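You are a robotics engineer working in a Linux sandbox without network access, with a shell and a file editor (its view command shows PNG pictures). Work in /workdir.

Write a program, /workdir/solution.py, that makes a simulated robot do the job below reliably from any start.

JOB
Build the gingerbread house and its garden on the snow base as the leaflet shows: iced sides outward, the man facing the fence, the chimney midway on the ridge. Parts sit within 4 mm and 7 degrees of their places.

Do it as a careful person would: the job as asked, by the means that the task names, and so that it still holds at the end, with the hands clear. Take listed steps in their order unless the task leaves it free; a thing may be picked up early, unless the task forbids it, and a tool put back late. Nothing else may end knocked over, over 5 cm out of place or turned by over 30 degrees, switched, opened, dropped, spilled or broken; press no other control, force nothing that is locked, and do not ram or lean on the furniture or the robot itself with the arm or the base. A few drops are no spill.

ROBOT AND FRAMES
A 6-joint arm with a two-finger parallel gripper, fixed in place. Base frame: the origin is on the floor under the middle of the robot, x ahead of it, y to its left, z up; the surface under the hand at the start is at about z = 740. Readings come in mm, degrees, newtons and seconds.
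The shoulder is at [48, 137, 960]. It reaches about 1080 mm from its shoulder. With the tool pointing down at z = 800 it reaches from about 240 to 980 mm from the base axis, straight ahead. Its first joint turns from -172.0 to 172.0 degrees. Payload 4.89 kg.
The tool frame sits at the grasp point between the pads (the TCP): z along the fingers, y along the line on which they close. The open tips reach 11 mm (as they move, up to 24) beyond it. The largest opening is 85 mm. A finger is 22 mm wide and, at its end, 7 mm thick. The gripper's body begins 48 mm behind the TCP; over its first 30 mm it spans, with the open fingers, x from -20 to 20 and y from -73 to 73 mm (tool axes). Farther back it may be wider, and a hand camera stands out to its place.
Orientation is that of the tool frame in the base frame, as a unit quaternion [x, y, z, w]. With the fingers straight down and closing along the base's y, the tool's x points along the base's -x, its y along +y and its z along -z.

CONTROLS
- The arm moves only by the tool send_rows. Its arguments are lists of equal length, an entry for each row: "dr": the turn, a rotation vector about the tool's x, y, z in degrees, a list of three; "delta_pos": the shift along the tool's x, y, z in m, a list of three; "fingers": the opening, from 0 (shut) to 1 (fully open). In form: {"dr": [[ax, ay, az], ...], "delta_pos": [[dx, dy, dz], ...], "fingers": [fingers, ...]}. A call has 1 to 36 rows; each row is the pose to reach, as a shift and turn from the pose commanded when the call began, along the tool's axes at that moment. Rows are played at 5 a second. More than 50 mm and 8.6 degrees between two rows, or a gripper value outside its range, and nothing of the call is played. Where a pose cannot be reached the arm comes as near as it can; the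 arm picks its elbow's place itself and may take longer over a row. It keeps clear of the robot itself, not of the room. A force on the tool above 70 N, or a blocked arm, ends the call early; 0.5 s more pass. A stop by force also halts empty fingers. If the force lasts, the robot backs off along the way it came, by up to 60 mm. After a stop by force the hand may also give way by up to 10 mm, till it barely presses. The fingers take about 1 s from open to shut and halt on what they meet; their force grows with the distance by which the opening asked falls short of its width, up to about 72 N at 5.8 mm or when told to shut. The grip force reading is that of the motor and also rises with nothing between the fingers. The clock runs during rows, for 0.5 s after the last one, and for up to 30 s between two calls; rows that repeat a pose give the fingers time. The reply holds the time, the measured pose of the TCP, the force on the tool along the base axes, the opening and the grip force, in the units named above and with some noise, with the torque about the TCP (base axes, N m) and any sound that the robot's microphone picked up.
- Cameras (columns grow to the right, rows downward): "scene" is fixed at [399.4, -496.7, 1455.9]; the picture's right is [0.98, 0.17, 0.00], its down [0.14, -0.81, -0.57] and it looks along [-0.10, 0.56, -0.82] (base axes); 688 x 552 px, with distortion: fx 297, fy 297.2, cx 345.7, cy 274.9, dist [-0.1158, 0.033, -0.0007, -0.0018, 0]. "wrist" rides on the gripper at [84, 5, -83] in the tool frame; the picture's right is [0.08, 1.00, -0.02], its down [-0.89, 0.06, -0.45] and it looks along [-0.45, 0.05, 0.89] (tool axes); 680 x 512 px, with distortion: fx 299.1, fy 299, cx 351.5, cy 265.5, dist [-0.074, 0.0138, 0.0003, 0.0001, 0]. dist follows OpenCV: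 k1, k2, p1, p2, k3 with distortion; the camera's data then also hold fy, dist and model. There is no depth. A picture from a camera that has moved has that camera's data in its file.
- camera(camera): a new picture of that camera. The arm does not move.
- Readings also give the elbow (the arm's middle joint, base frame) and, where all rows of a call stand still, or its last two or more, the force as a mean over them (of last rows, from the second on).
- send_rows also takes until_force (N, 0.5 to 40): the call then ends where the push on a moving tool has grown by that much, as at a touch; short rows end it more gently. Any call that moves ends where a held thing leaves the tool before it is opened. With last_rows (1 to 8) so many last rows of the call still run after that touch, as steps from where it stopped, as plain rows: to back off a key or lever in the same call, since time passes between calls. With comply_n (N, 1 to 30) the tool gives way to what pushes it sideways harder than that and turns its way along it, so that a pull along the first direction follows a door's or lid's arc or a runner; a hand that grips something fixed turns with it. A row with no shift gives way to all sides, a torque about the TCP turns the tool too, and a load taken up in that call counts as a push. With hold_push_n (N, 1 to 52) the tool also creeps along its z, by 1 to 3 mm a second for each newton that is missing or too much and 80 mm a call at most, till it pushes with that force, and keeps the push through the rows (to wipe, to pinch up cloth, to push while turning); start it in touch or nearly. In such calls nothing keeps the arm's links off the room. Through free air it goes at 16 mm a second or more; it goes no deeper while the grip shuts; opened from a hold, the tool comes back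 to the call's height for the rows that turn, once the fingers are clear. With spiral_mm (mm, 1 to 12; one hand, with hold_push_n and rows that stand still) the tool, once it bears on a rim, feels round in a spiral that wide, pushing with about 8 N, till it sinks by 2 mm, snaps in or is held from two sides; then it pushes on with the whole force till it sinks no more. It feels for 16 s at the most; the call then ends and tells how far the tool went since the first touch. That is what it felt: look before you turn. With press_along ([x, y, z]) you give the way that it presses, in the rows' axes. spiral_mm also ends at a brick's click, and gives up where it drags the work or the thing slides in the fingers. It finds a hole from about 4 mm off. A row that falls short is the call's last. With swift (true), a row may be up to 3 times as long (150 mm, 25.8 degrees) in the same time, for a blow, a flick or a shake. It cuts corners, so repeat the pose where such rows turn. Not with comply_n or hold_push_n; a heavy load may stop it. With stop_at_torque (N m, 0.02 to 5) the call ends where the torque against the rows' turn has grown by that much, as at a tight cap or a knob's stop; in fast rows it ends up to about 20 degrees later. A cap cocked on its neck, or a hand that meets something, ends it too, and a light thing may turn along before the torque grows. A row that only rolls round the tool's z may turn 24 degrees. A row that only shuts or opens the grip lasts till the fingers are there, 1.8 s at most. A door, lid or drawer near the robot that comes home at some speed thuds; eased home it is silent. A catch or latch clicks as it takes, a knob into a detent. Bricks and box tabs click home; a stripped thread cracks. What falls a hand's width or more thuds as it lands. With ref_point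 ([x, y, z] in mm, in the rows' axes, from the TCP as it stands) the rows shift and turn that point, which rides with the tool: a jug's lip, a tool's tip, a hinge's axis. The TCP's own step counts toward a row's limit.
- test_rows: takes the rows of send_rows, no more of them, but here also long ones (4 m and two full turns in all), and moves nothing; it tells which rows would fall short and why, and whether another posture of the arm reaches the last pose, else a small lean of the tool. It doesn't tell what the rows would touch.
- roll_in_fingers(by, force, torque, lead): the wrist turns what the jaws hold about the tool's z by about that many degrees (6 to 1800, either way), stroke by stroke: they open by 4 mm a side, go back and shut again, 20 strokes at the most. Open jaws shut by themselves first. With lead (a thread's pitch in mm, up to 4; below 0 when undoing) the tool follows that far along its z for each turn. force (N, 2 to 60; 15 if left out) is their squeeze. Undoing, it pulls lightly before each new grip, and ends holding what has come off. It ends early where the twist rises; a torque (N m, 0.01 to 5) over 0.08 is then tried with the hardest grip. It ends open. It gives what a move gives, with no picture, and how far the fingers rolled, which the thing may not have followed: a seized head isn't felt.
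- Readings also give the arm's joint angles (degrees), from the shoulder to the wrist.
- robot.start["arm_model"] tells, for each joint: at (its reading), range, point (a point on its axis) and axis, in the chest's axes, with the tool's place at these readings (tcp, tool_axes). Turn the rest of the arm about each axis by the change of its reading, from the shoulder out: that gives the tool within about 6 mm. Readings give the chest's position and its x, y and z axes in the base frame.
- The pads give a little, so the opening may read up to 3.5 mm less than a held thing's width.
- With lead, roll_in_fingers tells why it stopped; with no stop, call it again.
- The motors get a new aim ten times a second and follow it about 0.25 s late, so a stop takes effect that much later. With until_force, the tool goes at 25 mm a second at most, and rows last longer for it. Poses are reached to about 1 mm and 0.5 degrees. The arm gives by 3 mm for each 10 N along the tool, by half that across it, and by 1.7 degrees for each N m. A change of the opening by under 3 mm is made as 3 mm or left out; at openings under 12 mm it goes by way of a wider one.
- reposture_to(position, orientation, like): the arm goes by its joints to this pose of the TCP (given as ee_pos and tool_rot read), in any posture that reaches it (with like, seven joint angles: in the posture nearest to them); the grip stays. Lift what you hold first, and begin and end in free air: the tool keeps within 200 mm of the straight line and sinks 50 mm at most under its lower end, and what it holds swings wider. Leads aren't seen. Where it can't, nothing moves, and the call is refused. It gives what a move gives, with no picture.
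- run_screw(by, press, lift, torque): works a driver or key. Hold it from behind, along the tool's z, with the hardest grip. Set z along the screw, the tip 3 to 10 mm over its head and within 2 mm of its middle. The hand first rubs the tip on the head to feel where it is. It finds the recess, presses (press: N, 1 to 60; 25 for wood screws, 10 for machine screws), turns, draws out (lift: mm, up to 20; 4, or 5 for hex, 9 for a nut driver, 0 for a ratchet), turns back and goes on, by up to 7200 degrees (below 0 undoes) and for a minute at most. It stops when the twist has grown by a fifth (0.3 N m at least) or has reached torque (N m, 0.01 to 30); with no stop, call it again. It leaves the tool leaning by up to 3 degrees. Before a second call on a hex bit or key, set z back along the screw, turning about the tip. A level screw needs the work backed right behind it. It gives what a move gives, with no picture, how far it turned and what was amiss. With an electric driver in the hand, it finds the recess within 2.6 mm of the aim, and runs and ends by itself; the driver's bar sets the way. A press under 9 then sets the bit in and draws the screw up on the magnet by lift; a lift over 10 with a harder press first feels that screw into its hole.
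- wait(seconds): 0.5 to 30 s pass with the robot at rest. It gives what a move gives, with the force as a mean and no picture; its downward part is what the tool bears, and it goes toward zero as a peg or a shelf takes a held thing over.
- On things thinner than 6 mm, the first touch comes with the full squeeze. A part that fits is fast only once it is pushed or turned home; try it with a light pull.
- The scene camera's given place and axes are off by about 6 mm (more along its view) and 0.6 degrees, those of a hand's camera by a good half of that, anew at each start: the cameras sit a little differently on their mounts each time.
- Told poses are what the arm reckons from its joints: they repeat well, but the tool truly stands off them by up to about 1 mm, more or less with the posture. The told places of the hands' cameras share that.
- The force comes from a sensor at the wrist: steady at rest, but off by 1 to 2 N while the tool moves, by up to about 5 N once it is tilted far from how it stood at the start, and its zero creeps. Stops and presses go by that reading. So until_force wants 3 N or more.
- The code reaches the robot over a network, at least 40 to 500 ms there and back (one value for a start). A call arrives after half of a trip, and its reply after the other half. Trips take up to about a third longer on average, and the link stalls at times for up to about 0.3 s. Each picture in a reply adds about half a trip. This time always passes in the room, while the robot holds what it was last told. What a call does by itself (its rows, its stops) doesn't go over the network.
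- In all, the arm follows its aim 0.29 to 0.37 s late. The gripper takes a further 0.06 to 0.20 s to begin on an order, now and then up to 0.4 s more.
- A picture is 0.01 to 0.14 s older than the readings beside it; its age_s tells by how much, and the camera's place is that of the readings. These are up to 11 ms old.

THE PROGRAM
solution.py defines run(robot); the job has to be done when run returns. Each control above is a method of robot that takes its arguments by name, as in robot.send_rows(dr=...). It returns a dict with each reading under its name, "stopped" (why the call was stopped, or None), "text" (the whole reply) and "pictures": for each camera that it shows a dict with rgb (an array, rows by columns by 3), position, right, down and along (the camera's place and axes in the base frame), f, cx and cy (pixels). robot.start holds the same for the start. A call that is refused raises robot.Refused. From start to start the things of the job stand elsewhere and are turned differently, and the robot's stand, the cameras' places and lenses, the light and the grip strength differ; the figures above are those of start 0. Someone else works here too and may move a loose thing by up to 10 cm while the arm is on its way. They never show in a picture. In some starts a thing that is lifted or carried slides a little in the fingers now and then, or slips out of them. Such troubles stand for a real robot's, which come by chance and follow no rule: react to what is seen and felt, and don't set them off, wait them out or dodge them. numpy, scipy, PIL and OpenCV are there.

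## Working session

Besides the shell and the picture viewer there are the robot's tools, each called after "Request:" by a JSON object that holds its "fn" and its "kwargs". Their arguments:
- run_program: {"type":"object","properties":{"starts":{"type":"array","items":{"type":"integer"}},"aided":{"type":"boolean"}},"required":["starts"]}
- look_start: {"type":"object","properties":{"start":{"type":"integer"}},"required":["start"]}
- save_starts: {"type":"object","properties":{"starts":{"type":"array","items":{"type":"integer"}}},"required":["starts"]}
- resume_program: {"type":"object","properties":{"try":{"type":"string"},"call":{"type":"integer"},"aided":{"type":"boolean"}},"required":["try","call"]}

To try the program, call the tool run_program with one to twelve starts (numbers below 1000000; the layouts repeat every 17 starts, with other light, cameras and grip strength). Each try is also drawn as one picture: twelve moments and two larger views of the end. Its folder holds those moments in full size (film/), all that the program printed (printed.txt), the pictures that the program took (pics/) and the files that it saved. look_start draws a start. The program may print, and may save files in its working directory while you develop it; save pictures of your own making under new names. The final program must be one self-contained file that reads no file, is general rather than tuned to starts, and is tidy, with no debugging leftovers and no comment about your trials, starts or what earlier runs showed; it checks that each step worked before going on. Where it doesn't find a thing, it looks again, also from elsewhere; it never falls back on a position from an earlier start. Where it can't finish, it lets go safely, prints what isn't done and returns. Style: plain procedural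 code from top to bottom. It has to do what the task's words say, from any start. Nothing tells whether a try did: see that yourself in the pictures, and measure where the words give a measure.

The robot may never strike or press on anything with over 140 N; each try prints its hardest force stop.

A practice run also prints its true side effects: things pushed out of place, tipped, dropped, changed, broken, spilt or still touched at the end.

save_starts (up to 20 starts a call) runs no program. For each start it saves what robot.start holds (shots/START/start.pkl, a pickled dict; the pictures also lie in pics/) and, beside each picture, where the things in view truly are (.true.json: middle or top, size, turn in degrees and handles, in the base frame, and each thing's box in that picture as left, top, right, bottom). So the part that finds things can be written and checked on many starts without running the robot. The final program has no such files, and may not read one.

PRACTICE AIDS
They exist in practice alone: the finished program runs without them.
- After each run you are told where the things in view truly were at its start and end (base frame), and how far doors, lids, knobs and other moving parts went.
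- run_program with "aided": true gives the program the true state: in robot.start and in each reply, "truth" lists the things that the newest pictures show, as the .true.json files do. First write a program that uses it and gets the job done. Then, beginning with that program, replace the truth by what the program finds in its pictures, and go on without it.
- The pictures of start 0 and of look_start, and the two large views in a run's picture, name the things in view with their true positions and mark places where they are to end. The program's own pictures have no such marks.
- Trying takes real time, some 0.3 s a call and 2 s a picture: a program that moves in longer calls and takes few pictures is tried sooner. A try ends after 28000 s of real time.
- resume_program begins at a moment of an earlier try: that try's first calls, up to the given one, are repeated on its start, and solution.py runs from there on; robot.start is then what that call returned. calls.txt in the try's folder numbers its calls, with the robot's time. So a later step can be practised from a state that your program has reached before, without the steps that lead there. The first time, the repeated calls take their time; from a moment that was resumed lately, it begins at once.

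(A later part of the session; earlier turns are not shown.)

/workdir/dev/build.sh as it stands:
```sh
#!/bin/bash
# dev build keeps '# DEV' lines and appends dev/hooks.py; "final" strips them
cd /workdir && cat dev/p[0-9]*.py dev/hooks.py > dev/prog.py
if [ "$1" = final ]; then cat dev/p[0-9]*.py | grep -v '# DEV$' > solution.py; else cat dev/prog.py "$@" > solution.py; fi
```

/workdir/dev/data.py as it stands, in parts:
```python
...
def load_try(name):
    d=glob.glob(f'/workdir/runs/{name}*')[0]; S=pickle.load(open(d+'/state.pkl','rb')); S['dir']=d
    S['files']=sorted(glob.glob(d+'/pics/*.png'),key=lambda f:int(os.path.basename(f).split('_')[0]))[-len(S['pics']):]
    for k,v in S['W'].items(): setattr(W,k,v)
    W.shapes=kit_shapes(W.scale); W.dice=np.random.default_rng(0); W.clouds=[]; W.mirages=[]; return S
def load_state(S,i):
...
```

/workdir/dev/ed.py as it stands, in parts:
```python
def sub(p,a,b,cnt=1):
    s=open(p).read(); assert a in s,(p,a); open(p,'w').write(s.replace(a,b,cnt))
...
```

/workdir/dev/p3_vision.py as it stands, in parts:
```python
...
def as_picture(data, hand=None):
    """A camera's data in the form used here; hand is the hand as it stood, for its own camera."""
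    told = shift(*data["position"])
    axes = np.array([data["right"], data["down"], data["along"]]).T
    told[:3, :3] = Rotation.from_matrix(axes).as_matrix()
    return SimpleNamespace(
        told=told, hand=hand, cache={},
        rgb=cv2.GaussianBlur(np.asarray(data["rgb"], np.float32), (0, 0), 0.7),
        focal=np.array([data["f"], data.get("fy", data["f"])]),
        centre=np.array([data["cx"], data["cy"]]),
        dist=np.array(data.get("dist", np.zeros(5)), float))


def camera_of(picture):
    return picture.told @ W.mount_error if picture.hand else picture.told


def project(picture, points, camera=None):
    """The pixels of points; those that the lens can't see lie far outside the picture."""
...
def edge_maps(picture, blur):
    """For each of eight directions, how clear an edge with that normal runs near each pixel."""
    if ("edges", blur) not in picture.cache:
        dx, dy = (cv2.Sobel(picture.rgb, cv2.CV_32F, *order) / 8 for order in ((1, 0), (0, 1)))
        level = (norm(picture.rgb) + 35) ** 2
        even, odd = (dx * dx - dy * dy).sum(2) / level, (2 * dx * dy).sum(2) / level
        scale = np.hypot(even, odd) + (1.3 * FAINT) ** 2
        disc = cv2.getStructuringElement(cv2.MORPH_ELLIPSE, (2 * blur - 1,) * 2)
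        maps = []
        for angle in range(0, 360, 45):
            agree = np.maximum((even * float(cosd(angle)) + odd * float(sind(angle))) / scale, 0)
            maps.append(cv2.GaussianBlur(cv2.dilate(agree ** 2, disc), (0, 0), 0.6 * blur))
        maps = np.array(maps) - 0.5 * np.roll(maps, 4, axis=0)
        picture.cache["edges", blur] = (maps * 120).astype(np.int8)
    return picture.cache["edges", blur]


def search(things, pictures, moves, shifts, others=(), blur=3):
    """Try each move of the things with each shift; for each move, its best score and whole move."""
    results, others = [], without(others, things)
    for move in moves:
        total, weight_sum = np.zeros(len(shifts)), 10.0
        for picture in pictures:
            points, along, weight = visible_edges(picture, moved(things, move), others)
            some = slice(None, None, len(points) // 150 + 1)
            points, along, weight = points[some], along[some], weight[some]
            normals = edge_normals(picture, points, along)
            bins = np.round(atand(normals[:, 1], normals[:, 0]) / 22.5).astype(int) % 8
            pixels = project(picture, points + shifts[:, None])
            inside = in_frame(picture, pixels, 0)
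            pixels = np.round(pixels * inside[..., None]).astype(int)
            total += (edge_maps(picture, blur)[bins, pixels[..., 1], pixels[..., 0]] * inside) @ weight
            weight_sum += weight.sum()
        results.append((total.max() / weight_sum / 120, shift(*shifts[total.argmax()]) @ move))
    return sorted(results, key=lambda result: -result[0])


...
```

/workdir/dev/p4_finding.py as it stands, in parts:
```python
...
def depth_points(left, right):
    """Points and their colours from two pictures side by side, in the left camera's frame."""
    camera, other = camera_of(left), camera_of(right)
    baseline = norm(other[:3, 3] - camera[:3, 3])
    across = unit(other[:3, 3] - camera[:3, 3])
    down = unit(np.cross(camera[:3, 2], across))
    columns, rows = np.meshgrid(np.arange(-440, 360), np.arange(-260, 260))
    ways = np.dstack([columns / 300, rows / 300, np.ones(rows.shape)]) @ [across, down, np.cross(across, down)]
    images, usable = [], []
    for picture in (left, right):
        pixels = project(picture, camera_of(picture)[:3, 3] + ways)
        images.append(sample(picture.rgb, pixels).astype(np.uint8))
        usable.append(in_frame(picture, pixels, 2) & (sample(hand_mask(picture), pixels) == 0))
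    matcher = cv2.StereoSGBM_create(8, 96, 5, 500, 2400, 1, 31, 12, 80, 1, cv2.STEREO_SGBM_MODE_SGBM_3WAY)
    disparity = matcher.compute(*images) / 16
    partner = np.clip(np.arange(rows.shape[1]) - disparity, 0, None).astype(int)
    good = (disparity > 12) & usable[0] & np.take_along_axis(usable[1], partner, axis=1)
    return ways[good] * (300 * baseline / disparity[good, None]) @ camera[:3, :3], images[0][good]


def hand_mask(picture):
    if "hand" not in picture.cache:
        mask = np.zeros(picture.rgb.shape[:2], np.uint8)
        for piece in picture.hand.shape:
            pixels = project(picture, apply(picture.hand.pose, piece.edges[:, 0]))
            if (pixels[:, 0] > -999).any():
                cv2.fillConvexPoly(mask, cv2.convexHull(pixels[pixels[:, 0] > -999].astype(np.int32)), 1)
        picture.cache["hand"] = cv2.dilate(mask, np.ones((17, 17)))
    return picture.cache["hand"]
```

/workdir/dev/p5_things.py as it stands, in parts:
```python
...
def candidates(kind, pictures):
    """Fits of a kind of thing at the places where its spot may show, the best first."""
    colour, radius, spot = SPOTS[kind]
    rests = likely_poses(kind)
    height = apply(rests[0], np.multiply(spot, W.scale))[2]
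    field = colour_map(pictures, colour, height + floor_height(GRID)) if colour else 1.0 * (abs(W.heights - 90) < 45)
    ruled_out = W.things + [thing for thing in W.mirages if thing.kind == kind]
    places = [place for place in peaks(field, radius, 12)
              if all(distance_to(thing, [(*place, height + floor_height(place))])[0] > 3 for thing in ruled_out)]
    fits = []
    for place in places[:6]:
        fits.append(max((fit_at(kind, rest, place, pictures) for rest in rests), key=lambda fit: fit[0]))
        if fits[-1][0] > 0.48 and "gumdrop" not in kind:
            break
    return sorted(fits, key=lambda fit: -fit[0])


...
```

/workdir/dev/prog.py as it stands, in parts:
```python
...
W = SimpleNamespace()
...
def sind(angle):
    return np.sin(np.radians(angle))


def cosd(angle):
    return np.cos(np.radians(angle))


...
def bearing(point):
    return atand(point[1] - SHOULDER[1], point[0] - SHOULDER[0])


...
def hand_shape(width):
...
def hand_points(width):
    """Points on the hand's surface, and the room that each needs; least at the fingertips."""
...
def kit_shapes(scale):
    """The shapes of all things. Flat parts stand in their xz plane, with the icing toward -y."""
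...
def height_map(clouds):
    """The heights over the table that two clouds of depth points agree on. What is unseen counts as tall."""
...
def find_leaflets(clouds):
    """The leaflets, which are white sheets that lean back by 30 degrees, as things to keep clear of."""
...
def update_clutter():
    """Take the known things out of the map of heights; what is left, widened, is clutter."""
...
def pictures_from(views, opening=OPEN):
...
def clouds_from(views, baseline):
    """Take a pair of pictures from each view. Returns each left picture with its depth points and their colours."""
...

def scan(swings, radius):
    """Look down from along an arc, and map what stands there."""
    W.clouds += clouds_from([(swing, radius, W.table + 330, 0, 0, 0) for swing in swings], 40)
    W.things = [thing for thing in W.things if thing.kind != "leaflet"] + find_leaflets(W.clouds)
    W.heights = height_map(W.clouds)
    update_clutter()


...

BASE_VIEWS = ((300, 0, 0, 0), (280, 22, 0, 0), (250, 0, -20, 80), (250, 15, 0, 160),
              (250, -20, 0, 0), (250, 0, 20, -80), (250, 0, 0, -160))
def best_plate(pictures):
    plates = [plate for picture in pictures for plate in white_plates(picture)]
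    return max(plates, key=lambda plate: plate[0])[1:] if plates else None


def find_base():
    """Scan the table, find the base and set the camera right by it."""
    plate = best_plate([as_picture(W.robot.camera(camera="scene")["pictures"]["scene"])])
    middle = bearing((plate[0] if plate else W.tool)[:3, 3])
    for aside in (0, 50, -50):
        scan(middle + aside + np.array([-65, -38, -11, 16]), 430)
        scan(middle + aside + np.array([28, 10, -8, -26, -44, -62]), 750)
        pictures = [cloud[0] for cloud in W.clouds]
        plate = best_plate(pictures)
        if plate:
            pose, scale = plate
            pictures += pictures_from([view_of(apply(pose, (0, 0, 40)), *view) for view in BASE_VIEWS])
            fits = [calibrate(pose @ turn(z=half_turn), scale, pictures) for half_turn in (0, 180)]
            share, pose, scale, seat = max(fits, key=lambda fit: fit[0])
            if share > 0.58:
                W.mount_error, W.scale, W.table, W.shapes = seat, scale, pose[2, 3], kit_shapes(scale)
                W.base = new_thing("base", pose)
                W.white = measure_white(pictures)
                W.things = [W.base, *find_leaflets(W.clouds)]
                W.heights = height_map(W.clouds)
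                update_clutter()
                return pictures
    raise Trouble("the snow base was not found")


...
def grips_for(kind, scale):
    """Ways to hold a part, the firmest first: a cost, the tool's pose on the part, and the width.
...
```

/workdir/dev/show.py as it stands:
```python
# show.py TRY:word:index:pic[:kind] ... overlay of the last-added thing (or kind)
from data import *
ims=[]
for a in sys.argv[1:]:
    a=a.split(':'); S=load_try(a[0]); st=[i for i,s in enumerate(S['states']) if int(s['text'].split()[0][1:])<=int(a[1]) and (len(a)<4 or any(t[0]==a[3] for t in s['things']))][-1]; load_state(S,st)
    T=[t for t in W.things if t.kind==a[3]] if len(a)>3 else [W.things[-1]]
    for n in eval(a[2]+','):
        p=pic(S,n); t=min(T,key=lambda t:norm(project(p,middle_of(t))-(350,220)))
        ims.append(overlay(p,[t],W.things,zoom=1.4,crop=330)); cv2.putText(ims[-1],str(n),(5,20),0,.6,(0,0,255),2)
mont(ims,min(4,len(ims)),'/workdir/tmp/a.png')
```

```bash
cd /workdir/runs && awk '{c=substr($1,2)+0} c>=666 && c<=760' 040_start273/log.txt | grep -v "closing\|ease" | cut -c1-170 | head -50; echo; awk '{c=substr($1,2)+0} c>=231 && c<=330' 040_start267/log.txt | grep "closing\|blocked\|gripped" | cut -c1-120 | awk '{printf "%s/%s/%s ", $5,$6,$7}'; echo; sed -n 355,436p 040_start268/calls.txt | awk '{printf "%s:%s ", $1, substr($4,1,1)}'
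```

```text
c666 p119 t1209 == pop 7.95 [-0.0 0.0 48.1] [10.1 35.3 107.2] [-37.6 -26.8 149.7] 20.52
c670 p121 t1217 check pop 0.29 [-0.4 29.6 2.3 19.9 -0.0 3.0] (0.05 0.29 0.09)
c670 p121 t1217 before T[1.4 -0.2 -9.3]/-0
c670 p121 t1217 TROUBLE the pop lies otherwise than it seemed
c670 p121 t1217 == pop 7.95 [-0.0 0.0 48.1] [-4.5 36.3 82.4] [-37.6 -26.8 149.7] 20.52
c674 p123 t1229 check pop 0.58 [0.8 0.3 -9.2 -0.1 0.0 -0.0] (0.54 0.58 0.40)
c674 p123 t1229 before T[0.0 -0.5 -0.2]/-0
c674 p123 t1229 TROUBLE the pop lies otherwise than it seemed
c674 p123 t1229 == pop 7.95 [-0.0 0.0 48.1] [-3.5 36.4 84.1] [-37.6 -26.8 149.7] 20.52
c678 p125 t1240 check pop 0.60 [-0.4 0.1 -0.3 0.3 0.0 0.0] (0.55 0.60 0.41)
c678 p125 t1240 before T[0.0 -0.4 0.1]/-0
c680 p125 t1247 blocked [0.3 0.8 2.6] 38.80 [0.1 0.4 -17.2 -0.4 0.0 0.2]
c681 p125 t1249 TROUBLE the fingers did not get hold of the pop
c702 p135 t1286 SEEK pop [572.0 -101.6 733.4 30.9 -77.2 35.9] [572.0 -101.6 733.4 30.9 -77.2 35.9]
c702 p135 t1286 check base 0.66 [-0.1 0.5 0.3 0.1 -0.1 -0.1]
c702 p135 t1286 check wall rack 0.00 [10.0 -7.0 -0.0 0.0 -0.0 0.0]
c702 p135 t1286 check figure rack 0.53 [0.0 -0.2 0.6 0.1 0.1 -0.1]
c702 p135 t1286 fits (0.58 0.64 0.64)
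c710 p139 t1300 closer 0.67 [571.1 -101.7 733.6 31.5 -78.7 35.9]
c710 p139 t1300 FOUND pop 0.67 [571.6 -101.2 733.4 30.9 -77.2 35.9] T[0.0 -0.8 0.0]/-0
c710 p139 t1300 == pop 7.95 [-0.0 0.0 48.1] [-3.7 36.3 83.8] [44.2 -9.8 9.7] 20.52
c715 p141 t1312 check pop 0.57 [-0.4 -0.3 0.1 0.1 0.0 0.0] (0.54 0.57 0.40)
c715 p141 t1312 before T[0.0 -0.4 -0.1]/-0
c717 p141 t1318 blocked [0.5 0.6 0.9] 38.80 [0.5 0.1 -16.3 0.0 0.1 0.3]
c718 p141 t1320 TROUBLE the fingers did not get hold of the pop
c739 p151 t1357 SEEK pop [571.8 -101.6 733.4 31.0 -77.2 36.0] [571.8 -101.6 733.4 31.0 -77.2 36.0]
c739 p151 t1357 check base 0.67 [0.3 0.0 0.0 0.1 -0.1 -0.1]
c739 p151 t1357 check wall rack 0.00 [10.0 -7.0 -0.0 0.0 -0.0 0.0]
c739 p151 t1357 check figure rack 0.53 [0.0 -0.1 0.3 0.0 0.0 0.1]
c739 p151 t1357 fits (0.57 0.62 0.62)
c747 p155 t1371 closer 0.68 [571.2 -101.7 733.4 31.4 -78.2 35.7]
c747 p155 t1371 FOUND pop 0.68 [571.3 -101.0 733.4 31.2 -77.2 36.2] T[0.0 -1.0 0.1]/-0
c747 p155 t1371 == pop 7.95 [-0.0 0.0 48.1] [-4.0 36.3 83.3] [44.2 -10.0 9.7] 20.52
c752 p157 t1384 check pop 0.56 [-0.5 -1.0 0.0 -0.5 0.0 -0.1] (0.53 0.56 0.40)
c752 p157 t1384 before T[0.0 -0.3 -0.0]/-0
c758 p157 t1396 gripped 20.52 19.50 2.00 [0.2 0.0 -0.3 -0.1 -0.0 0.0]

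0.70/20.40/0.00 0.90/20.40/0.00 1.10/20.40/0.00 1.30/19.60/0.00 1.50/19.60/0.10 1.70/19.60/0.00 1.90/19.60/0.00 2.10/19.60/0.00 2.30/18.40/0.20 2.50/18.40/0.00 2.70/18.40/0.10 2.90/18.40/0.10 3.10/18.40/0.00 3.30/17.60/0.10 3.50/17.60/0.00 3.70/17.60/0.00 3.90/17.60/0.00 4.10/17.60/0.00 4.30/16.40/0.00 4.50/16.40/0.10 [0.1/-0.0/-0.8] 0.70/20.80/1.20 0.90/20.80/1.10 1.10/20.40/2.30 1.30/20.40/4.60 21.13/20.40/4.60 
355:s 356:c 357:s 358:c 359:s 360:s 361:s 362:s 363:s 364:s 365:s 366:s 367:s 368:s 369:s 370:s 371:s 372:s 373:s 374:s 375:s 376:s 377:s 378:s 379:s 380:s 381:s 382:s 383:s 384:s 385:s 386:s 387:s 388:s 389:s 390:s 391:s 392:s 393:s 394:s 395:s 396:s 397:s 398:s 399:s 400:s 401:s 402:s 403:s 404:s 405:s 406:s 407:s 408:s 409:s 410:s 411:s 412:s 413:s 414:s 415:s 416:s 417:s 418:s 419:s 420:s 421:s 422:s 423:s 424:s 425:s 426:s 427:s 428:s 429:s 430:s 431:s 432:s 433:s 434:s 435:s 436:s 
```

```bash
cd /workdir/dev && cat p8_plan.py
```

```text
# ---------------------------------------------------------------- grips

# How much wider than a part the fingers open at the least.
SLACK = 8.0

# Where a flat part can be pinched by its edges: x, z, the slant of the closing line, and the width.
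PEGS = [(on_slope(52.5, 8)[0] * side, on_slope(52.5, 8)[1], SLOPE * side, 13.4) for side in (-1, 1)]
PINCHES = {"window gable": [(-33, 55, 0, 44), (33, 55, 0, 44), *PEGS],
           "door gable": [(-33.75, 32, 0, 42.5), (33.75, 32, 0, 42.5), *PEGS],
           "side wall": [(x, 35, 90, 70) for x in (-30, 0, 30)],
           "fence": [(0, 29, 0, 64)],
           "man": [(0, 45.5, 0, 48.4), (0, 64, 0, 20)],
           "lower tree": [(0, 57.5, 0, 32.6), (0, 40, 0, 45)],
           "upper tree": [(0, 40, 0, 32), (0, 22.3, 0, 45)]}


def edge_grips(kind):
    """Grips for a flat part that lies on a face: the fingertips stop short of that face."""
    part = new_thing(kind, np.eye(4))
    for (x, z, slant, width), face, lean in product(PINCHES.get(kind, []), (90, 270), (30, 45, 60, 90, 120, 135)):
        frame = shift(x * W.scale, 0, z * W.scale) @ turn(y=slant) @ turn(z=face)
        corner = shift(part.shape[0].bounds[0, 2] + 1.5) @ turn(y=lean)
        tips, width = frame @ corner @ shift(11 * np.sign(90 - lean)) @ DOWN, width * W.scale
        hand = apply(tips @ shift(z=-tip_reach(width)), hand_points(round(min(OPEN, width + SLACK)))[0])
        if distance_to(part, hand).min() > 1.5:
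            yield 8 + norm(frame[:3, 3] - part.middle) / width + 2 * (lean == 30), tips, width


def face_grips(kind, spin):
    """Grips on the two faces of a part or of its knob, cap or ball; a wide, centred hold costs least."""
    handle = new_thing(kind, np.eye(4), [W.shapes[kind][kind in ("roof", "chimney")]])
    frame = shift(*handle.middle) @ turn(z=spin)
    half = abs(apply(inv(frame), edge_points(handle.shape))).max(axis=0)
    face = disc_of_shifts(norm(half), max(1.0, half.max() / 20), np.eye(3)[::2])
    face = face[distance_to(handle, apply(frame, face + (0, half[1] - 0.5, 0))) < 0.1]
    tips = disc_of_shifts(norm(half) + 8, 2.5 + half.max() / 14, np.eye(3)[::2])
    if is_round(kind):
        face = face[abs(face[:, 0]) < 0.1][3:-3]
    body = apply(inv(frame), edge_points(W.shapes[kind]))
    body = body[abs(body[:, 1]) > half[1] + 1.5]
    for lean, tip in product([*range(-90, 91, 15), *range(120, 241, 30)], tips):
        fingers = shift(*tip) @ turn(y=lean) @ DOWN
        across, _, along = ((face - tip) @ fingers[:3, :3]).T
        touched = (abs(across) < 9.5) & (along < -1) & (along > -37)
        if touched.sum() < min(3, len(face)) or along[abs(across) < 20].min() < -45:
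            continue
        beside = (body - tip) @ fingers[:3, :3]
        if ((abs(beside[:, 0]) < 13 + 9 * (beside[:, 2] < -36)) & (beside[:, 2] < 2)).any():
            continue
        patch = np.c_[across, along][touched]
        spread = norm(patch - patch.mean(axis=0)).mean() + (3 if is_round(kind) else 0.5)
        lever = half[0] + abs(face[touched, 0].mean())
        cost = 0.5 * lever / spread + (patch[:, 0].mean() / 6) ** 2 + 8 / (1 - patch[:, 1].mean())
        yield cost + abs(lean) / 40, frame @ fingers, 2 * half[1]


def righting_grips():
    """Slanting grips on a gumdrop with which the fingers clear the table both when it lies and when it stands."""
    for lean, side in product((35, 45, 55), (0, 180)):
        corner = shift(2 - 8 * W.scale, 0, 1.8 + 22 * sind(lean)) @ turn(y=lean)
        yield 6.0, turn(z=side) @ corner @ shift(11) @ DOWN, 16 * W.scale


@lru_cache(maxsize=None)
def grips_for(kind, scale):
    """Ways to hold a part, the firmest first: a cost, the tool's pose on the part, and the width.

    A roof is gripped across only: squeezed lengthwise, its holes would miss the pegs.
    A fence is best gripped by its ends, as it turns easily between pads on its faces.
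    """
    grips = list(righting_grips() if "gumdrop" in kind else edge_grips(kind))
    for spin, extra in {"fence": ((90, 0), (0, 4)), "chimney": ((0, 0), (90, 1))}.get(kind, [(0, 0)]):
        grips += [(cost + extra, tips, width) for cost, tips, width in face_grips(kind, spin)]
    found = []
    for (cost, tips, width), side in product(grips, (0, 180)):
        tool = tips @ turn(z=side) @ shift(z=-tip_reach(width))
        foot_hidden = is_round(kind) and tool[2, 0] > 0.4
        found.append((cost + 3 * foot_hidden, tool, width))
    return sorted(found, key=lambda grip: grip[0])


# ---------------------------------------------------------------- planning a move

def way_out(kind, pose):
    """The direction in which a part comes out of its place."""
    return pose[:3, 2] if kind == "roof" else np.array([0.0, 0.0, 1.0])


def twins(kind, pose):
    """The poses in which a part looks as in this one; a lying round part keeps its y axis level."""
    if is_round(kind) and abs(pose[2, 2]) > 0.9:
        return [pose @ turn(z=angle) for angle in range(0, 360, 15)]
    if is_round(kind):
        pose = pose @ turn(z=atand(pose[2, 1], pose[2, 0]))
    return [pose] if kind in (*ICED_ON_ONE_SIDE, "roof") else [pose, pose @ turn(z=180)]


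def stances(kind, poses):
    """Poses at which a part may be taken or left, with costs. Far off, it may rock in its slot."""
    found = [(0.0, twin) for pose in poses for twin in twins(kind, pose)]
    for _, pose in list(found):
        outward = pose[:2, 3] - SHOULDER[:2]
        if kind in FLAT and pose[2, 2] > 0.99 and norm(outward) > 870:
            found.append((2.0, pose @ turn(x=3 * np.sign(outward @ pose[:2, 1]))))
    return found


def pose_cost(tool, width, way, things, limit=np.inf):
    """How awkward it is to grip or let go at a pose and to move the part that way."""
    if tool[2, 2] > -0.3:
        return np.inf
    coords = arm_coords(tool)
    cost = (3 * (1 + tool[2, 2]) + max(0, abs(coords[5]) - 150) / 15
            + max(0, norm(forearm_end(coords)) - 780) / 15)
    room = ROOMY
    for pose in (tool, tool @ shift(z=-45), shift(*35 * way) @ tool,
                 tool @ shift(z=-20), shift(*15 * way) @ tool):
        if cost + max(0, 7 / room - 0.7) >= limit or not reachable(pose):
            return np.inf
        room = min(room, clearance(pose, min(OPEN, width + SLACK), things))
        if room < 1:
            return np.inf
    return cost + max(0, 7 / room - 0.7)


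def best_stance(kind, choices, grip, width, things, limit=np.inf):
    """The cheapest of some stances for a grip, and its cost, if that is under the limit."""
    best = None
    for extra, pose in choices:
        cost = extra + pose_cost(pose @ grip, width, way_out(kind, pose), things, limit - extra)
        if cost < limit:
            best, limit = pose, cost
    return best, limit


def plan_move(parts, places):
    """The best choice of one of the parts, one of the places and a grip that suits both; or None."""
    kind, best, least = parts[0].kind, None, 30.0
    ends = stances(kind, places)
    for (firmness, grip, width), part in product(grips_for(kind, W.scale), parts):
        if best and firmness > (best.firmness + least) / 2:
            break
        things = without(W.things, [part])
        start, taking = best_stance(kind, stances(kind, [part.pose]), grip, width, things, least - firmness)
        if start is not None:
            end, putting = best_stance(kind, ends, grip, width, things, least - firmness - taking)
            if end is not None:
                least = firmness + taking + putting
                best = SimpleNamespace(part=part, grip=grip, width=width, start=start, end=end,
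                                       cost=least, firmness=firmness)
    return best


def blemish(spot):
    """The share of the table round a spot that did not look like plain table in the survey."""
    points = disc_of_shifts(70, 3) + (*spot, W.table)
    shares = []
    for picture in best_pictures([cloud[0] for cloud in W.clouds], points.mean(axis=0), [], 3):
        colours = sample(picture.rgb, project(picture, points[in_sight(picture, points)]))
        usual = np.median(colours, axis=0)
        odd = norm(unit(colours) - unit(usual)) / 0.06 + abs(np.log(norm(colours) / norm(usual))) / 0.5
        shares.append((odd > 1).mean())
    return np.mean(shares or [1])


def table_places(part):
    """For each way in which a part rests, the handiest first, poses for it on a free spot of the table.

    Last come slanting poses, from which a flat part sinks onto its bare face.
    """
    def merit(spot):
        ring = np.c_[np.r_[arc(30, *spot), arc(70, *spot)], np.full(40, W.table + 5)]
        room = min(distance_to(thing, [(*spot, W.table + 5)])[0] for thing in without(W.things, [part]))
        return min(room, 130) - 100 * W.clutter[cells_of(ring)].any() - abs(norm(spot - SHOULDER[:2]) - 570) / 8

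    spots = [a + (b - a) * part_way for a, b, part_way in product(W.spots, W.spots, (0.2, 0.4))]
    spot = max(sorted(spots, key=merit)[-30:], key=lambda spot: merit(spot) - 600 * blemish(spot))
    frame = shift(*spot) @ turn(z=bearing(spot))
    for rest in resting_poses(part.kind):
        centred = shift(*-apply(rest, part.middle)[:2]) @ rest
        if rest[2, 2] > -0.9:
            yield [frame @ turn(z=yaw) @ centred for yaw in (range(0, 360, 45) if rest[2, 2] > 0.9 else (-40, 40))]
    if part.kind in FLAT:
        yield [frame @ on_table(part.kind, turn(z=yaw) @ turn(x=-45) @ turn(y=roll) @ shift(*-part.middle))
               for yaw, roll in product((0, 90, 180, 270), range(0, 360, 45))]


def parking_places(part):
    """Where a part can be left: its rack, if any, with poses in it; then None with poses on the table."""
    others = without(W.things, [part])
    ways = [[np.eye(4)]]
    if part.kind == "side wall":
        ways.append([shift(z=47 * W.scale) @ turn(y=angle) @ shift(*-part.middle) for angle in (-90, 90)])
    for rack, poses in product(without(holders(), [W.base]), ways):
        slots = [slot.pose for slot in group_at(rack.kind, rack.pose)[1:] if part.kind.endswith(slot.kind)
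                 and all(distance_to(thing, [middle_of(slot)])[0] > 12 for thing in without(others, [rack]))]
        if slots:
            yield rack, [slot @ turn(z=yaw) @ pose for slot, yaw, pose in product(slots, (0, 180), poses)]
    for places in table_places(part):
        yield None, places


def ways_into_the_open(part):
    """Level shifts of a part that run into nothing, those first that leave it the most room."""
    def room(move):
        return np.array([distance_to(thing, points + move).min() for thing in without(W.things, [part])])

    def merit(move):
        off_centre = abs(norm((middle_of(part) + move - SHOULDER)[:2]) - 600)
        return (min(45, room(move).min()) - norm(move) / 20 - max(0, off_centre - 130) / 3
                - 100 * W.clutter[cells_of(points + move)].any())

    points = apply(part.pose, edge_points(part.shape)[::3])
    least = np.minimum(room(0), 2) - 2
    moves = [move for move in sorted(disc_of_shifts(200, 20), key=merit, reverse=True)[:150]
             if norm(move) > 10 and all((room(move * share) > least).all() for share in np.linspace(0.05, 1, 20))]
    return sorted(moves[:20], key=lambda move: 100 * blemish((middle_of(part) + move)[:2]) - merit(move))


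def plan_drag(part):
    """A pose for the shut fingertips on top of a part, and the shift that slides it into the open; or None."""
    def is_free(tool):
        return all(reachable(pose) and clearance(pose, 0, without(W.things, [part])) > 2
                   for pose in (tool @ shift(z=-3), tool @ shift(z=-25), tool @ shift(z=-50)))

    spots = apply(part.pose, np.concatenate([edge_points(part.shape)[::9], *(piece.skin for piece in part.shape)]))
    spots = spots[distance_to(part, spots + (0, 0, 4)) > 3.2]
    spots = spots[np.argsort(norm((spots - middle_of(part))[:, :2]))[:24:2]]
    tools = []
    for spot, lean, spin in product(spots, ((0, 0), (25, 0), (-25, 0), (0, 25), (0, -25)), range(-150, 151, 30)):
        tips = arm_pose((bearing(spot), 0, 0, *lean, spin))
        tips[:3, 3] = spot
        tools.append(tips @ shift(z=-tip_reach(0)))
    for tool, move in product(filter(is_free, tools), ways_into_the_open(part)):
        if all(is_free(shift(*move * share) @ tool) for share in np.linspace(1, 0.1, 10)):
            return tool, shift(*move)
    return None


def leaflet_steps():
    """The parts in the leaflet's order, each with its place in the base's own frame."""
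    def at(x, y, yaw=0, z=0.0):
        return shift(x * W.scale, y * W.scale, (BASE_FLOOR + z) * W.scale) @ turn(z=yaw)

    roof_x, roof_z = on_slope(42.5, 0)
    return [("window gable", at(0, HOUSE_Y + 55, 180)),
            *[("side wall", at(51.5 * side, HOUSE_Y, 90 * side)) for side in (-1, 1)],
            ("door gable", at(0, HOUSE_Y - 55)),
            *[("roof", at(roof_x * side, HOUSE_Y, 90 * side, roof_z) @ turn(x=SLOPE)) for side in (-1, 1)],
            ("chimney", at(0, HOUSE_Y, 0, APEX + 7 / cosd(SLOPE) - 11.4)),
            *[("lower tree", at(108 * side, HOUSE_Y)) for side in (-1, 1)],
            *[("upper tree", at(108 * side, HOUSE_Y, 90, 17.5)) for side in (-1, 1)],
            *[(colour + " gumdrop", at(*hole)) for colour, hole in GUMDROP_HOLES.items()],
            *[("pop", at(*hole)) for hole in POP_HOLES],
            ("man", at(88, -52)),
            *[("fence", at(58 * side, -102)) for side in (-1, 1)]]
```

```bash
cd /workdir/dev && OMP_NUM_THREADS=1 python show.py "040_start273:678:124,125,126,136" && echo ok
```

```text
ok
```

View /workdir/tmp/a.png

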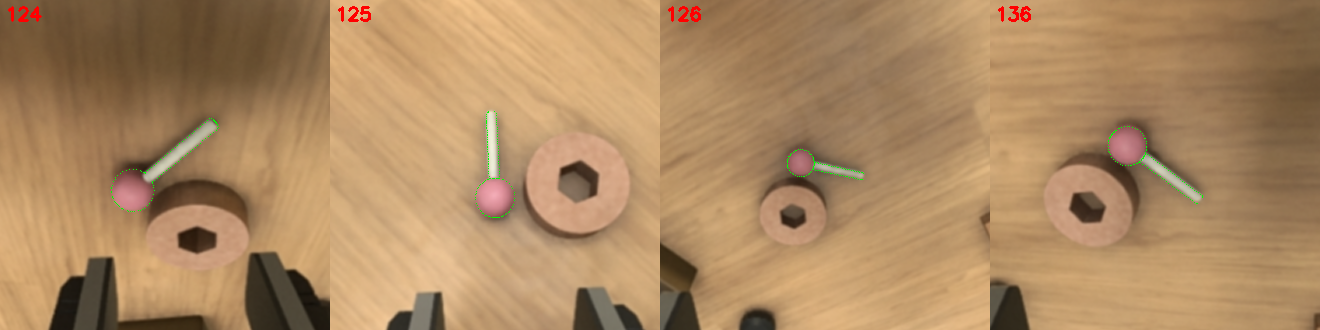

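Request:
{"fn": "run_program", "kwargs": {"starts": [268], "aided": true}}

```text
start 268: the program ran to its end; ended at 0 s after 0 calls; force stops 0; side effects: none; picture: runs/041_start268/film.png
truly, at the start (base frame, mm): snow base middle [726.0, 247.0, 747.0], turned -84.0 degrees; window gable middle [762.0, 477.0, 799.0], turned 82.0 degrees; door gable middle [798.0, 472.0, 799.0], turned 82.0 degrees; side wall middle [726.0, 483.0, 776.0], turned 82.0 degrees; roof panel middle [443.0, 416.0, 749.0], turned -35.0 degrees; lower tree half middle [780.0, 12.0, 777.0], turned 93.0 degrees; upper tree half middle [783.0, -74.0, 776.0], turned -87.0 degrees; biscuit fence middle [707.0, 9.0, 763.0], turned 93.0 degrees; cake pop middle [532.0, 144.0, 746.0], turned -89.0 degrees; side wall middle [690.0, 488.0, 776.0], turned 82.0 degrees; roof panel middle [549.0, -43.0, 749.0], turned -104.0 degrees; lower tree half middle [743.0, 10.0, 777.0], turned 93.0 degrees; upper tree half middle [747.0, -75.0, 776.0], turned -87.0 degrees; biscuit fence middle [671.0, 7.0, 763.0], turned 93.0 degrees; cake pop middle [878.0, -161.0, 746.0], turned -115.0 degrees; gingerbread man middle [711.0, -77.0, 778.0], turned 93.0 degrees
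truly, at the end (base frame, mm): snow base middle [726.0, 247.0, 747.0], turned -84.0 degrees; window gable middle [762.0, 477.0, 799.0], turned 82.0 degrees; door gable middle [798.0, 472.0, 799.0], turned 82.0 degrees; side wall middle [726.0, 483.0, 776.0], turned 82.0 degrees; roof panel middle [443.0, 416.0, 749.0], turned -35.0 degrees; lower tree half middle [780.0, 12.0, 777.0], turned 93.0 degrees; upper tree half middle [783.0, -74.0, 776.0], turned -87.0 degrees; biscuit fence middle [707.0, 9.0, 763.0], turned 93.0 degrees; cake pop middle [532.0, 144.0, 746.0], turned -89.0 degrees; side wall middle [690.0, 488.0, 776.0], turned 82.0 degrees; roof panel middle [549.0, -43.0, 749.0], turned -104.0 degrees; lower tree half middle [743.0, 10.0, 777.0], turned 93.0 degrees; upper tree half middle [747.0, -75.0, 776.0], turned -87.0 degrees; biscuit fence middle [671.0, 7.0, 763.0], turned 93.0 degrees; cake pop middle [878.0, -161.0, 746.0], turned -115.0 degrees; gingerbread man middle [711.0, -77.0, 778.0], turned 93.0 degrees
MemTotal:        4079320 kB MemFree:         3385464 kB MemAvailable:    3672344 kB Buffer
[(-1, -1), (-1, -1), (-1, -1)]
```

```bash
cd /workdir/dev && cp -r /workdir/dev /workdir/tmp/bak5 && grep -n "W.clouds\|\.cache\|lru_cache" p*_*.py && python - <<'EOF'
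from ed import *
sub('p4_finding.py',"""        pixels = project(picture, camera_of(picture)[:3, 3] + ways)
""","""        pixels = np.array([project(picture, camera_of(picture)[:3, 3] + row) for row in ways], np.float32)
""")
sub('p4_finding.py',"""    return ways[good] * (300 * baseline / disparity[good, None]) @ camera[:3, :3], images[0][good]
""","""    points = ways[good] * (300 * baseline / disparity[good, None]) @ camera[:3, :3]
    return points.astype(np.float32), images[0][good]
""")
sub('p5_things.py',"""        if fits[-1][0] > 0.48 and "gumdrop" not in kind:
""","""        for picture in pictures:
            picture.edges.clear()
        if fits[-1][0] > 0.48 and "gumdrop" not in kind:
""")
sub('p3_vision.py',"told=told, hand=hand, cache={},","told=told, hand=hand, edges={}, mask=None,")
sub('p3_vision.py',"""if ("edges", blur) not in picture.cache:""","if blur not in picture.edges:")
sub('p3_vision.py',"""        maps = []
        for angle in range(0, 360, 45):
            agree = np.maximum((even * float(cosd(angle)) + odd * float(sind(angle))) / scale, 0)
            maps.append(cv2.GaussianBlur(cv2.dilate(agree ** 2, disc), (0, 0), 0.6 * blur))
        maps = np.array(maps) - 0.5 * np.roll(maps, 4, axis=0)
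        picture.cache["edges", blur] = (maps * 120).astype(np.int8)
    return picture.cache["edges", blur]
""","""        maps = []
        for angle in range(0, 360, 45):
            agree = np.maximum((even * float(cosd(angle)) + odd * float(sind(angle))) / scale, 0)
            maps.append(cv2.GaussianBlur(cv2.dilate(agree ** 2, disc), (0, 0), 0.6 * blur))
        picture.edges[blur] = np.array([((maps[i] - maps[i - 4] / 2) * 120).astype(np.int8) for i in range(8)])
    return picture.edges[blur]
""")
sub('p4_finding.py',"""    if "hand" not in picture.cache:""","    if picture.mask is None:")
sub('p4_finding.py',"""        picture.cache["hand"] = cv2.dilate(mask, np.ones((17, 17)))
    return picture.cache["hand"]""","""        picture.mask = cv2.dilate(mask, np.ones((17, 17)))
    return picture.mask""")
EOF
cat ed.py; ./build.sh; time OMP_NUM_THREADS=1 python replay.py 040_start272
```

```text
p1_motion.py:9:from functools import lru_cache
p2_shapes.py:138:@lru_cache(maxsize=None)
p2_shapes.py:156:@lru_cache(maxsize=None)
p3_vision.py:184:    if ("edges", blur) not in picture.cache:
p3_vision.py:195:        picture.cache["edges", blur] = (maps * 120).astype(np.int8)
p3_vision.py:196:    return picture.cache["edges", blur]
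p4_finding.py:73:    if "hand" not in picture.cache:
p4_finding.py:79:        picture.cache["hand"] = cv2.dilate(mask, np.ones((17, 17)))
p4_finding.py:80:    return picture.cache["hand"]
p6_travel.py:183:    W.clouds += clouds_from([(swing, radius, W.table + 330, 0, 0, 0) for swing in swings], 40)
p6_travel.py:184:    W.things = [thing for thing in W.things if thing.kind != "leaflet"] + find_leaflets(W.clouds)
p6_travel.py:185:    W.heights = height_map(W.clouds)
p6_travel.py:213:        pictures = [cloud[0] for cloud in W.clouds]
p6_travel.py:224:                W.things = [W.base, *find_leaflets(W.clouds)]
p6_travel.py:225:                W.heights = height_map(W.clouds)
p8_plan.py:66:@lru_cache(maxsize=None)
p8_plan.py:160:    for picture in best_pictures([cloud[0] for cloud in W.clouds], points.mean(axis=0), [], 3):
p9_job.py:770:    W.things, W.clouds, W.track, W.clutter, W.steps = [], [], [], np.zeros(GRID.shape[:2]), leaflet_steps()
def sub(p,a,b,cnt=1):
    s=open(p).read(); assert a in s,(p,a); open(p,'w').write(s.replace(a,b,cnt))
def between(p,a,b,new):
    s=open(p).read(); i=s.index(a); j=s.index(b,i) if b else len(s); open(p,'w').write(s[:i]+new+s[j:])
call 1 rss 98 peak 99
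call 3 rss 111 peak 118
call 7 rss 156 peak 165
call 15 rss 154 peak 185
call 27 rss 181 peak 209
call 35 rss 197 peak 225
call 43 rss 231 peak 245
call 57 rss 274 peak 274
call 200 rss 279 peak 279
call 369 rss 304 peak 304
call 400 rss 304 peak 304
Trying again, as the lower tree slipped out.
call 455 rss 326 peak 326
call 459 rss 344 peak 344
call 467 rss 305 peak 362
call 600 rss 307 peak 362
call 800 rss 315 peak 362
The house and its garden are built.
real 153 cpu 154 troubles 1
calls 987 of 987 (315, 362)
real	2m33.548s
user	2m33.823s
sys	0m0.352s
```

```bash
cd /workdir/dev && sed -n 130,175p p2_shapes.py && python - <<'EOF'
from ed import *
sub('p6_travel.py','''def scan(swings, radius):
    """Look down from along an arc, and map what stands there."""
    W.clouds += clouds_from([(swing, radius, W.table + 330, 0, 0, 0) for swing in swings], 40)
    W.things = [thing for thing in W.things if thing.kind != "leaflet"] + find_leaflets(W.clouds)
    W.heights = height_map(W.clouds)
    update_clutter()
''','''def map_the_table(clouds, known):
    """Start from a few known things, and take all else that the depth points show for obstacles."""
    W.things, W.heights = known + find_leaflets(clouds), height_map(clouds)
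    update_clutter()
''')
sub('p6_travel.py','''    middle = bearing((plate[0] if plate else W.tool)[:3, 3])
    for aside in (0, 50, -50):
        scan(middle + aside + np.array([-65, -38, -11, 16]), 430)
        scan(middle + aside + np.array([28, 10, -8, -26, -44, -62]), 750)
        pictures = [cloud[0] for cloud in W.clouds]
        plate = best_plate(pictures)
        if plate:
            pose, scale = plate
            pictures += pictures_from(''','''    middle, clouds = bearing((plate[0] if plate else W.tool)[:3, 3]), []
    for aside in (0, 50, -50):
        for radius, swings in SCANS:
            clouds += clouds_from([(middle + aside + swing, radius, W.table + 330, 0, 0, 0) for swing in swings], 40)
            map_the_table(clouds, [])
        W.overview = [cloud[0] for cloud in clouds]
        plate = best_plate(W.overview)
        if plate:
            pose, scale = plate
            pictures = W.overview + pictures_from(''')
sub('p6_travel.py','''                W.things = [W.base, *find_leaflets(W.clouds)]
                W.heights = height_map(W.clouds)
                update_clutter()
''','''                map_the_table(clouds, [W.base])
''')
sub('p6_travel.py','''BASE_VIEWS =''','''# The arcs from which the table is scanned, as radius and swings; then distance, pitch, roll and spin for the base.
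SCANS = ((430, (-65, -38, -11, 16)), (750, (28, 10, -8, -26, -44, -62)))
BASE_VIEWS =''')
sub('p8_plan.py','[cloud[0] for cloud in W.clouds]','W.overview')
sub('p9_job.py','W.things, W.clouds, W.track, W.clutter, W.steps = [], [], [], ','W.things, W.track, W.clutter, W.steps = [], [], ')
EOF
sed -i 's/W.clouds=\[\]/W.overview=[]/' data.py; ./build.sh; python - <<'EOF'
import tracemalloc,sys
sys.path.insert(0,'/workdir/dev')
import prog as P
tracemalloc.start()
def m(t): print(t, [x//2**20 for x in tracemalloc.get_traced_memory()])
P.W.scale=1.0; P.W.shapes=P.kit_shapes(1.0); m('shapes')
for w in range(86): P.hand_shape(w); P.hand_points(w)
m('hands')
for k in P.SPOTS:
    if 'rack' not in k: print(k,len(P.grips_for(k,1.0)),end='; ')
m('grips')
EOF
```

```text
# ---------------------------------------------------------------- the hand's shape

def tip_reach(width):
    """How far the fingertips stand beyond the tool's point at this opening."""
    return float(np.interp(width, [10, 20, 40, 60, 85], [24.7, 24.5, 22.9, 19.4, 11.3]))


@lru_cache(maxsize=None)
def hand_shape(width):
    y, z = width / 2, tip_reach(width)
    knuckle = np.array([min(63 + width / 7, 71), -65 - width * 0.29])
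    pad = [(y, z), (y, z - 38), (y + 13.5, z - 42), (y + 13.5, z - 8), (y + 7, z - 7), (y + 7, z)]
    joint = [(y + 2, z - 38), (y + 2, z - 58), (y + 31, z - 58), (y + 29, z - 46), (y + 13, z - 40)]
    links = [(y + 2, z - 48), (6, -55), (20, -100), (42, -100), knuckle - (3, 12),
             knuckle + (1, 2), (y + 31, z - 52)]
    camera = [(37, -118), (37, -127), (73, -121), (101, -109), (91, -86), (63, -97)]
    pieces = [prism(outline, -half, half, frame=turn(z=side) @ SIDEWAYS)
              for side in (0, 180) for outline, half in ((pad, 11), (joint, 14), (links, 19.5))]
    return pieces + [
        prism(mirrored((43, -110), (43, -85), (18, -49)), -20, 20, frame=SIDEWAYS),
        prism(arc(39, end=330, count=12), -200, -103),
        prism(box(22, 38, -46), -125, -86),
        prism(camera, -20, 20, frame=UPRIGHT)]


@lru_cache(maxsize=None)
def hand_points(width):
    """Points on the hand's surface, and the room that each needs; least at the fingertips."""
    hand = SimpleNamespace(pose=np.eye(4), shape=hand_shape(width))
    lattice = np.mgrid[-60:101:10, -70:71:10, -200:-30:10].reshape(3, -1).T
    faces = lattice[abs(distance_to(hand, lattice) + 4) < 5]
    points = np.concatenate([*[piece.edges[:, 0] for piece in hand.shape], faces])
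    spacing = np.select([points[:, 2:] > tip_reach(width) - 9, points[:, 2:] > -36], [2.5, 5.0], 10.0)
    points = points[np.unique(np.c_[np.round(points / spacing), spacing], axis=0, return_index=True)[1]]
    return points, np.interp(tip_reach(width) - points[:, 2], [10, 60, 110], [0, 1.5, 6])


def edge_points(shape):
    points = np.concatenate([piece.edges[:, 0] for piece in shape])
    return points[::len(points) // 300 + 1]


# ---------------------------------------------------------------- the kit

SLOPE = 40.0
shapes [9, 10]
hands [180, 181]
roof 616; chimney 6034; pop 1688; window gable 3928; door gable 3932; side wall 4412; fence 7336; man 4016; lower tree 4048; upper tree 4276; purple gumdrop 1950; yellow gumdrop 1950; red gumdrop 1950; grips [196, 196]
```

```bash
cd /workdir/dev && grep -n "map_the_table\|W.overview" p*_*.py && python - <<'EOF'
from ed import *
sub('p2_shapes.py','''@lru_cache(maxsize=None)
def hand_shape''','''@lru_cache(maxsize=4)
def hand_shape''')
EOF
./build.sh; time OMP_NUM_THREADS=1 python replay.py 040_start272
```

```text
p6_travel.py:181:def map_the_table(clouds, known):
p6_travel.py:213:            map_the_table(clouds, [])
p6_travel.py:214:        W.overview = [cloud[0] for cloud in clouds]
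p6_travel.py:215:        plate = best_plate(W.overview)
p6_travel.py:218:            pictures = W.overview + pictures_from([view_of(apply(pose, (0, 0, 40)), *view) for view in BASE_VIEWS])
p6_travel.py:225:                map_the_table(clouds, [W.base])
p8_plan.py:160:    for picture in best_pictures(W.overview, points.mean(axis=0), [], 3):
call 1 rss 98 peak 99
call 3 rss 112 peak 117
call 7 rss 155 peak 164
call 15 rss 180 peak 180
call 27 rss 205 peak 205
call 35 rss 222 peak 222
call 43 rss 240 peak 250
call 57 rss 257 peak 268
call 200 rss 238 peak 268
call 400 rss 242 peak 268
Trying again, as the lower tree slipped out.
call 459 rss 290 peak 290
call 467 rss 312 peak 312
call 600 rss 258 peak 312
call 800 rss 262 peak 312
The house and its garden are built.
real 154 cpu 155 troubles 1
calls 987 of 987 (270, 312)
real	2m34.843s
user	2m34.940s
sys	0m0.324s
```

```bash
cd /workdir && dev/build.sh
```

```text
(no output)
```

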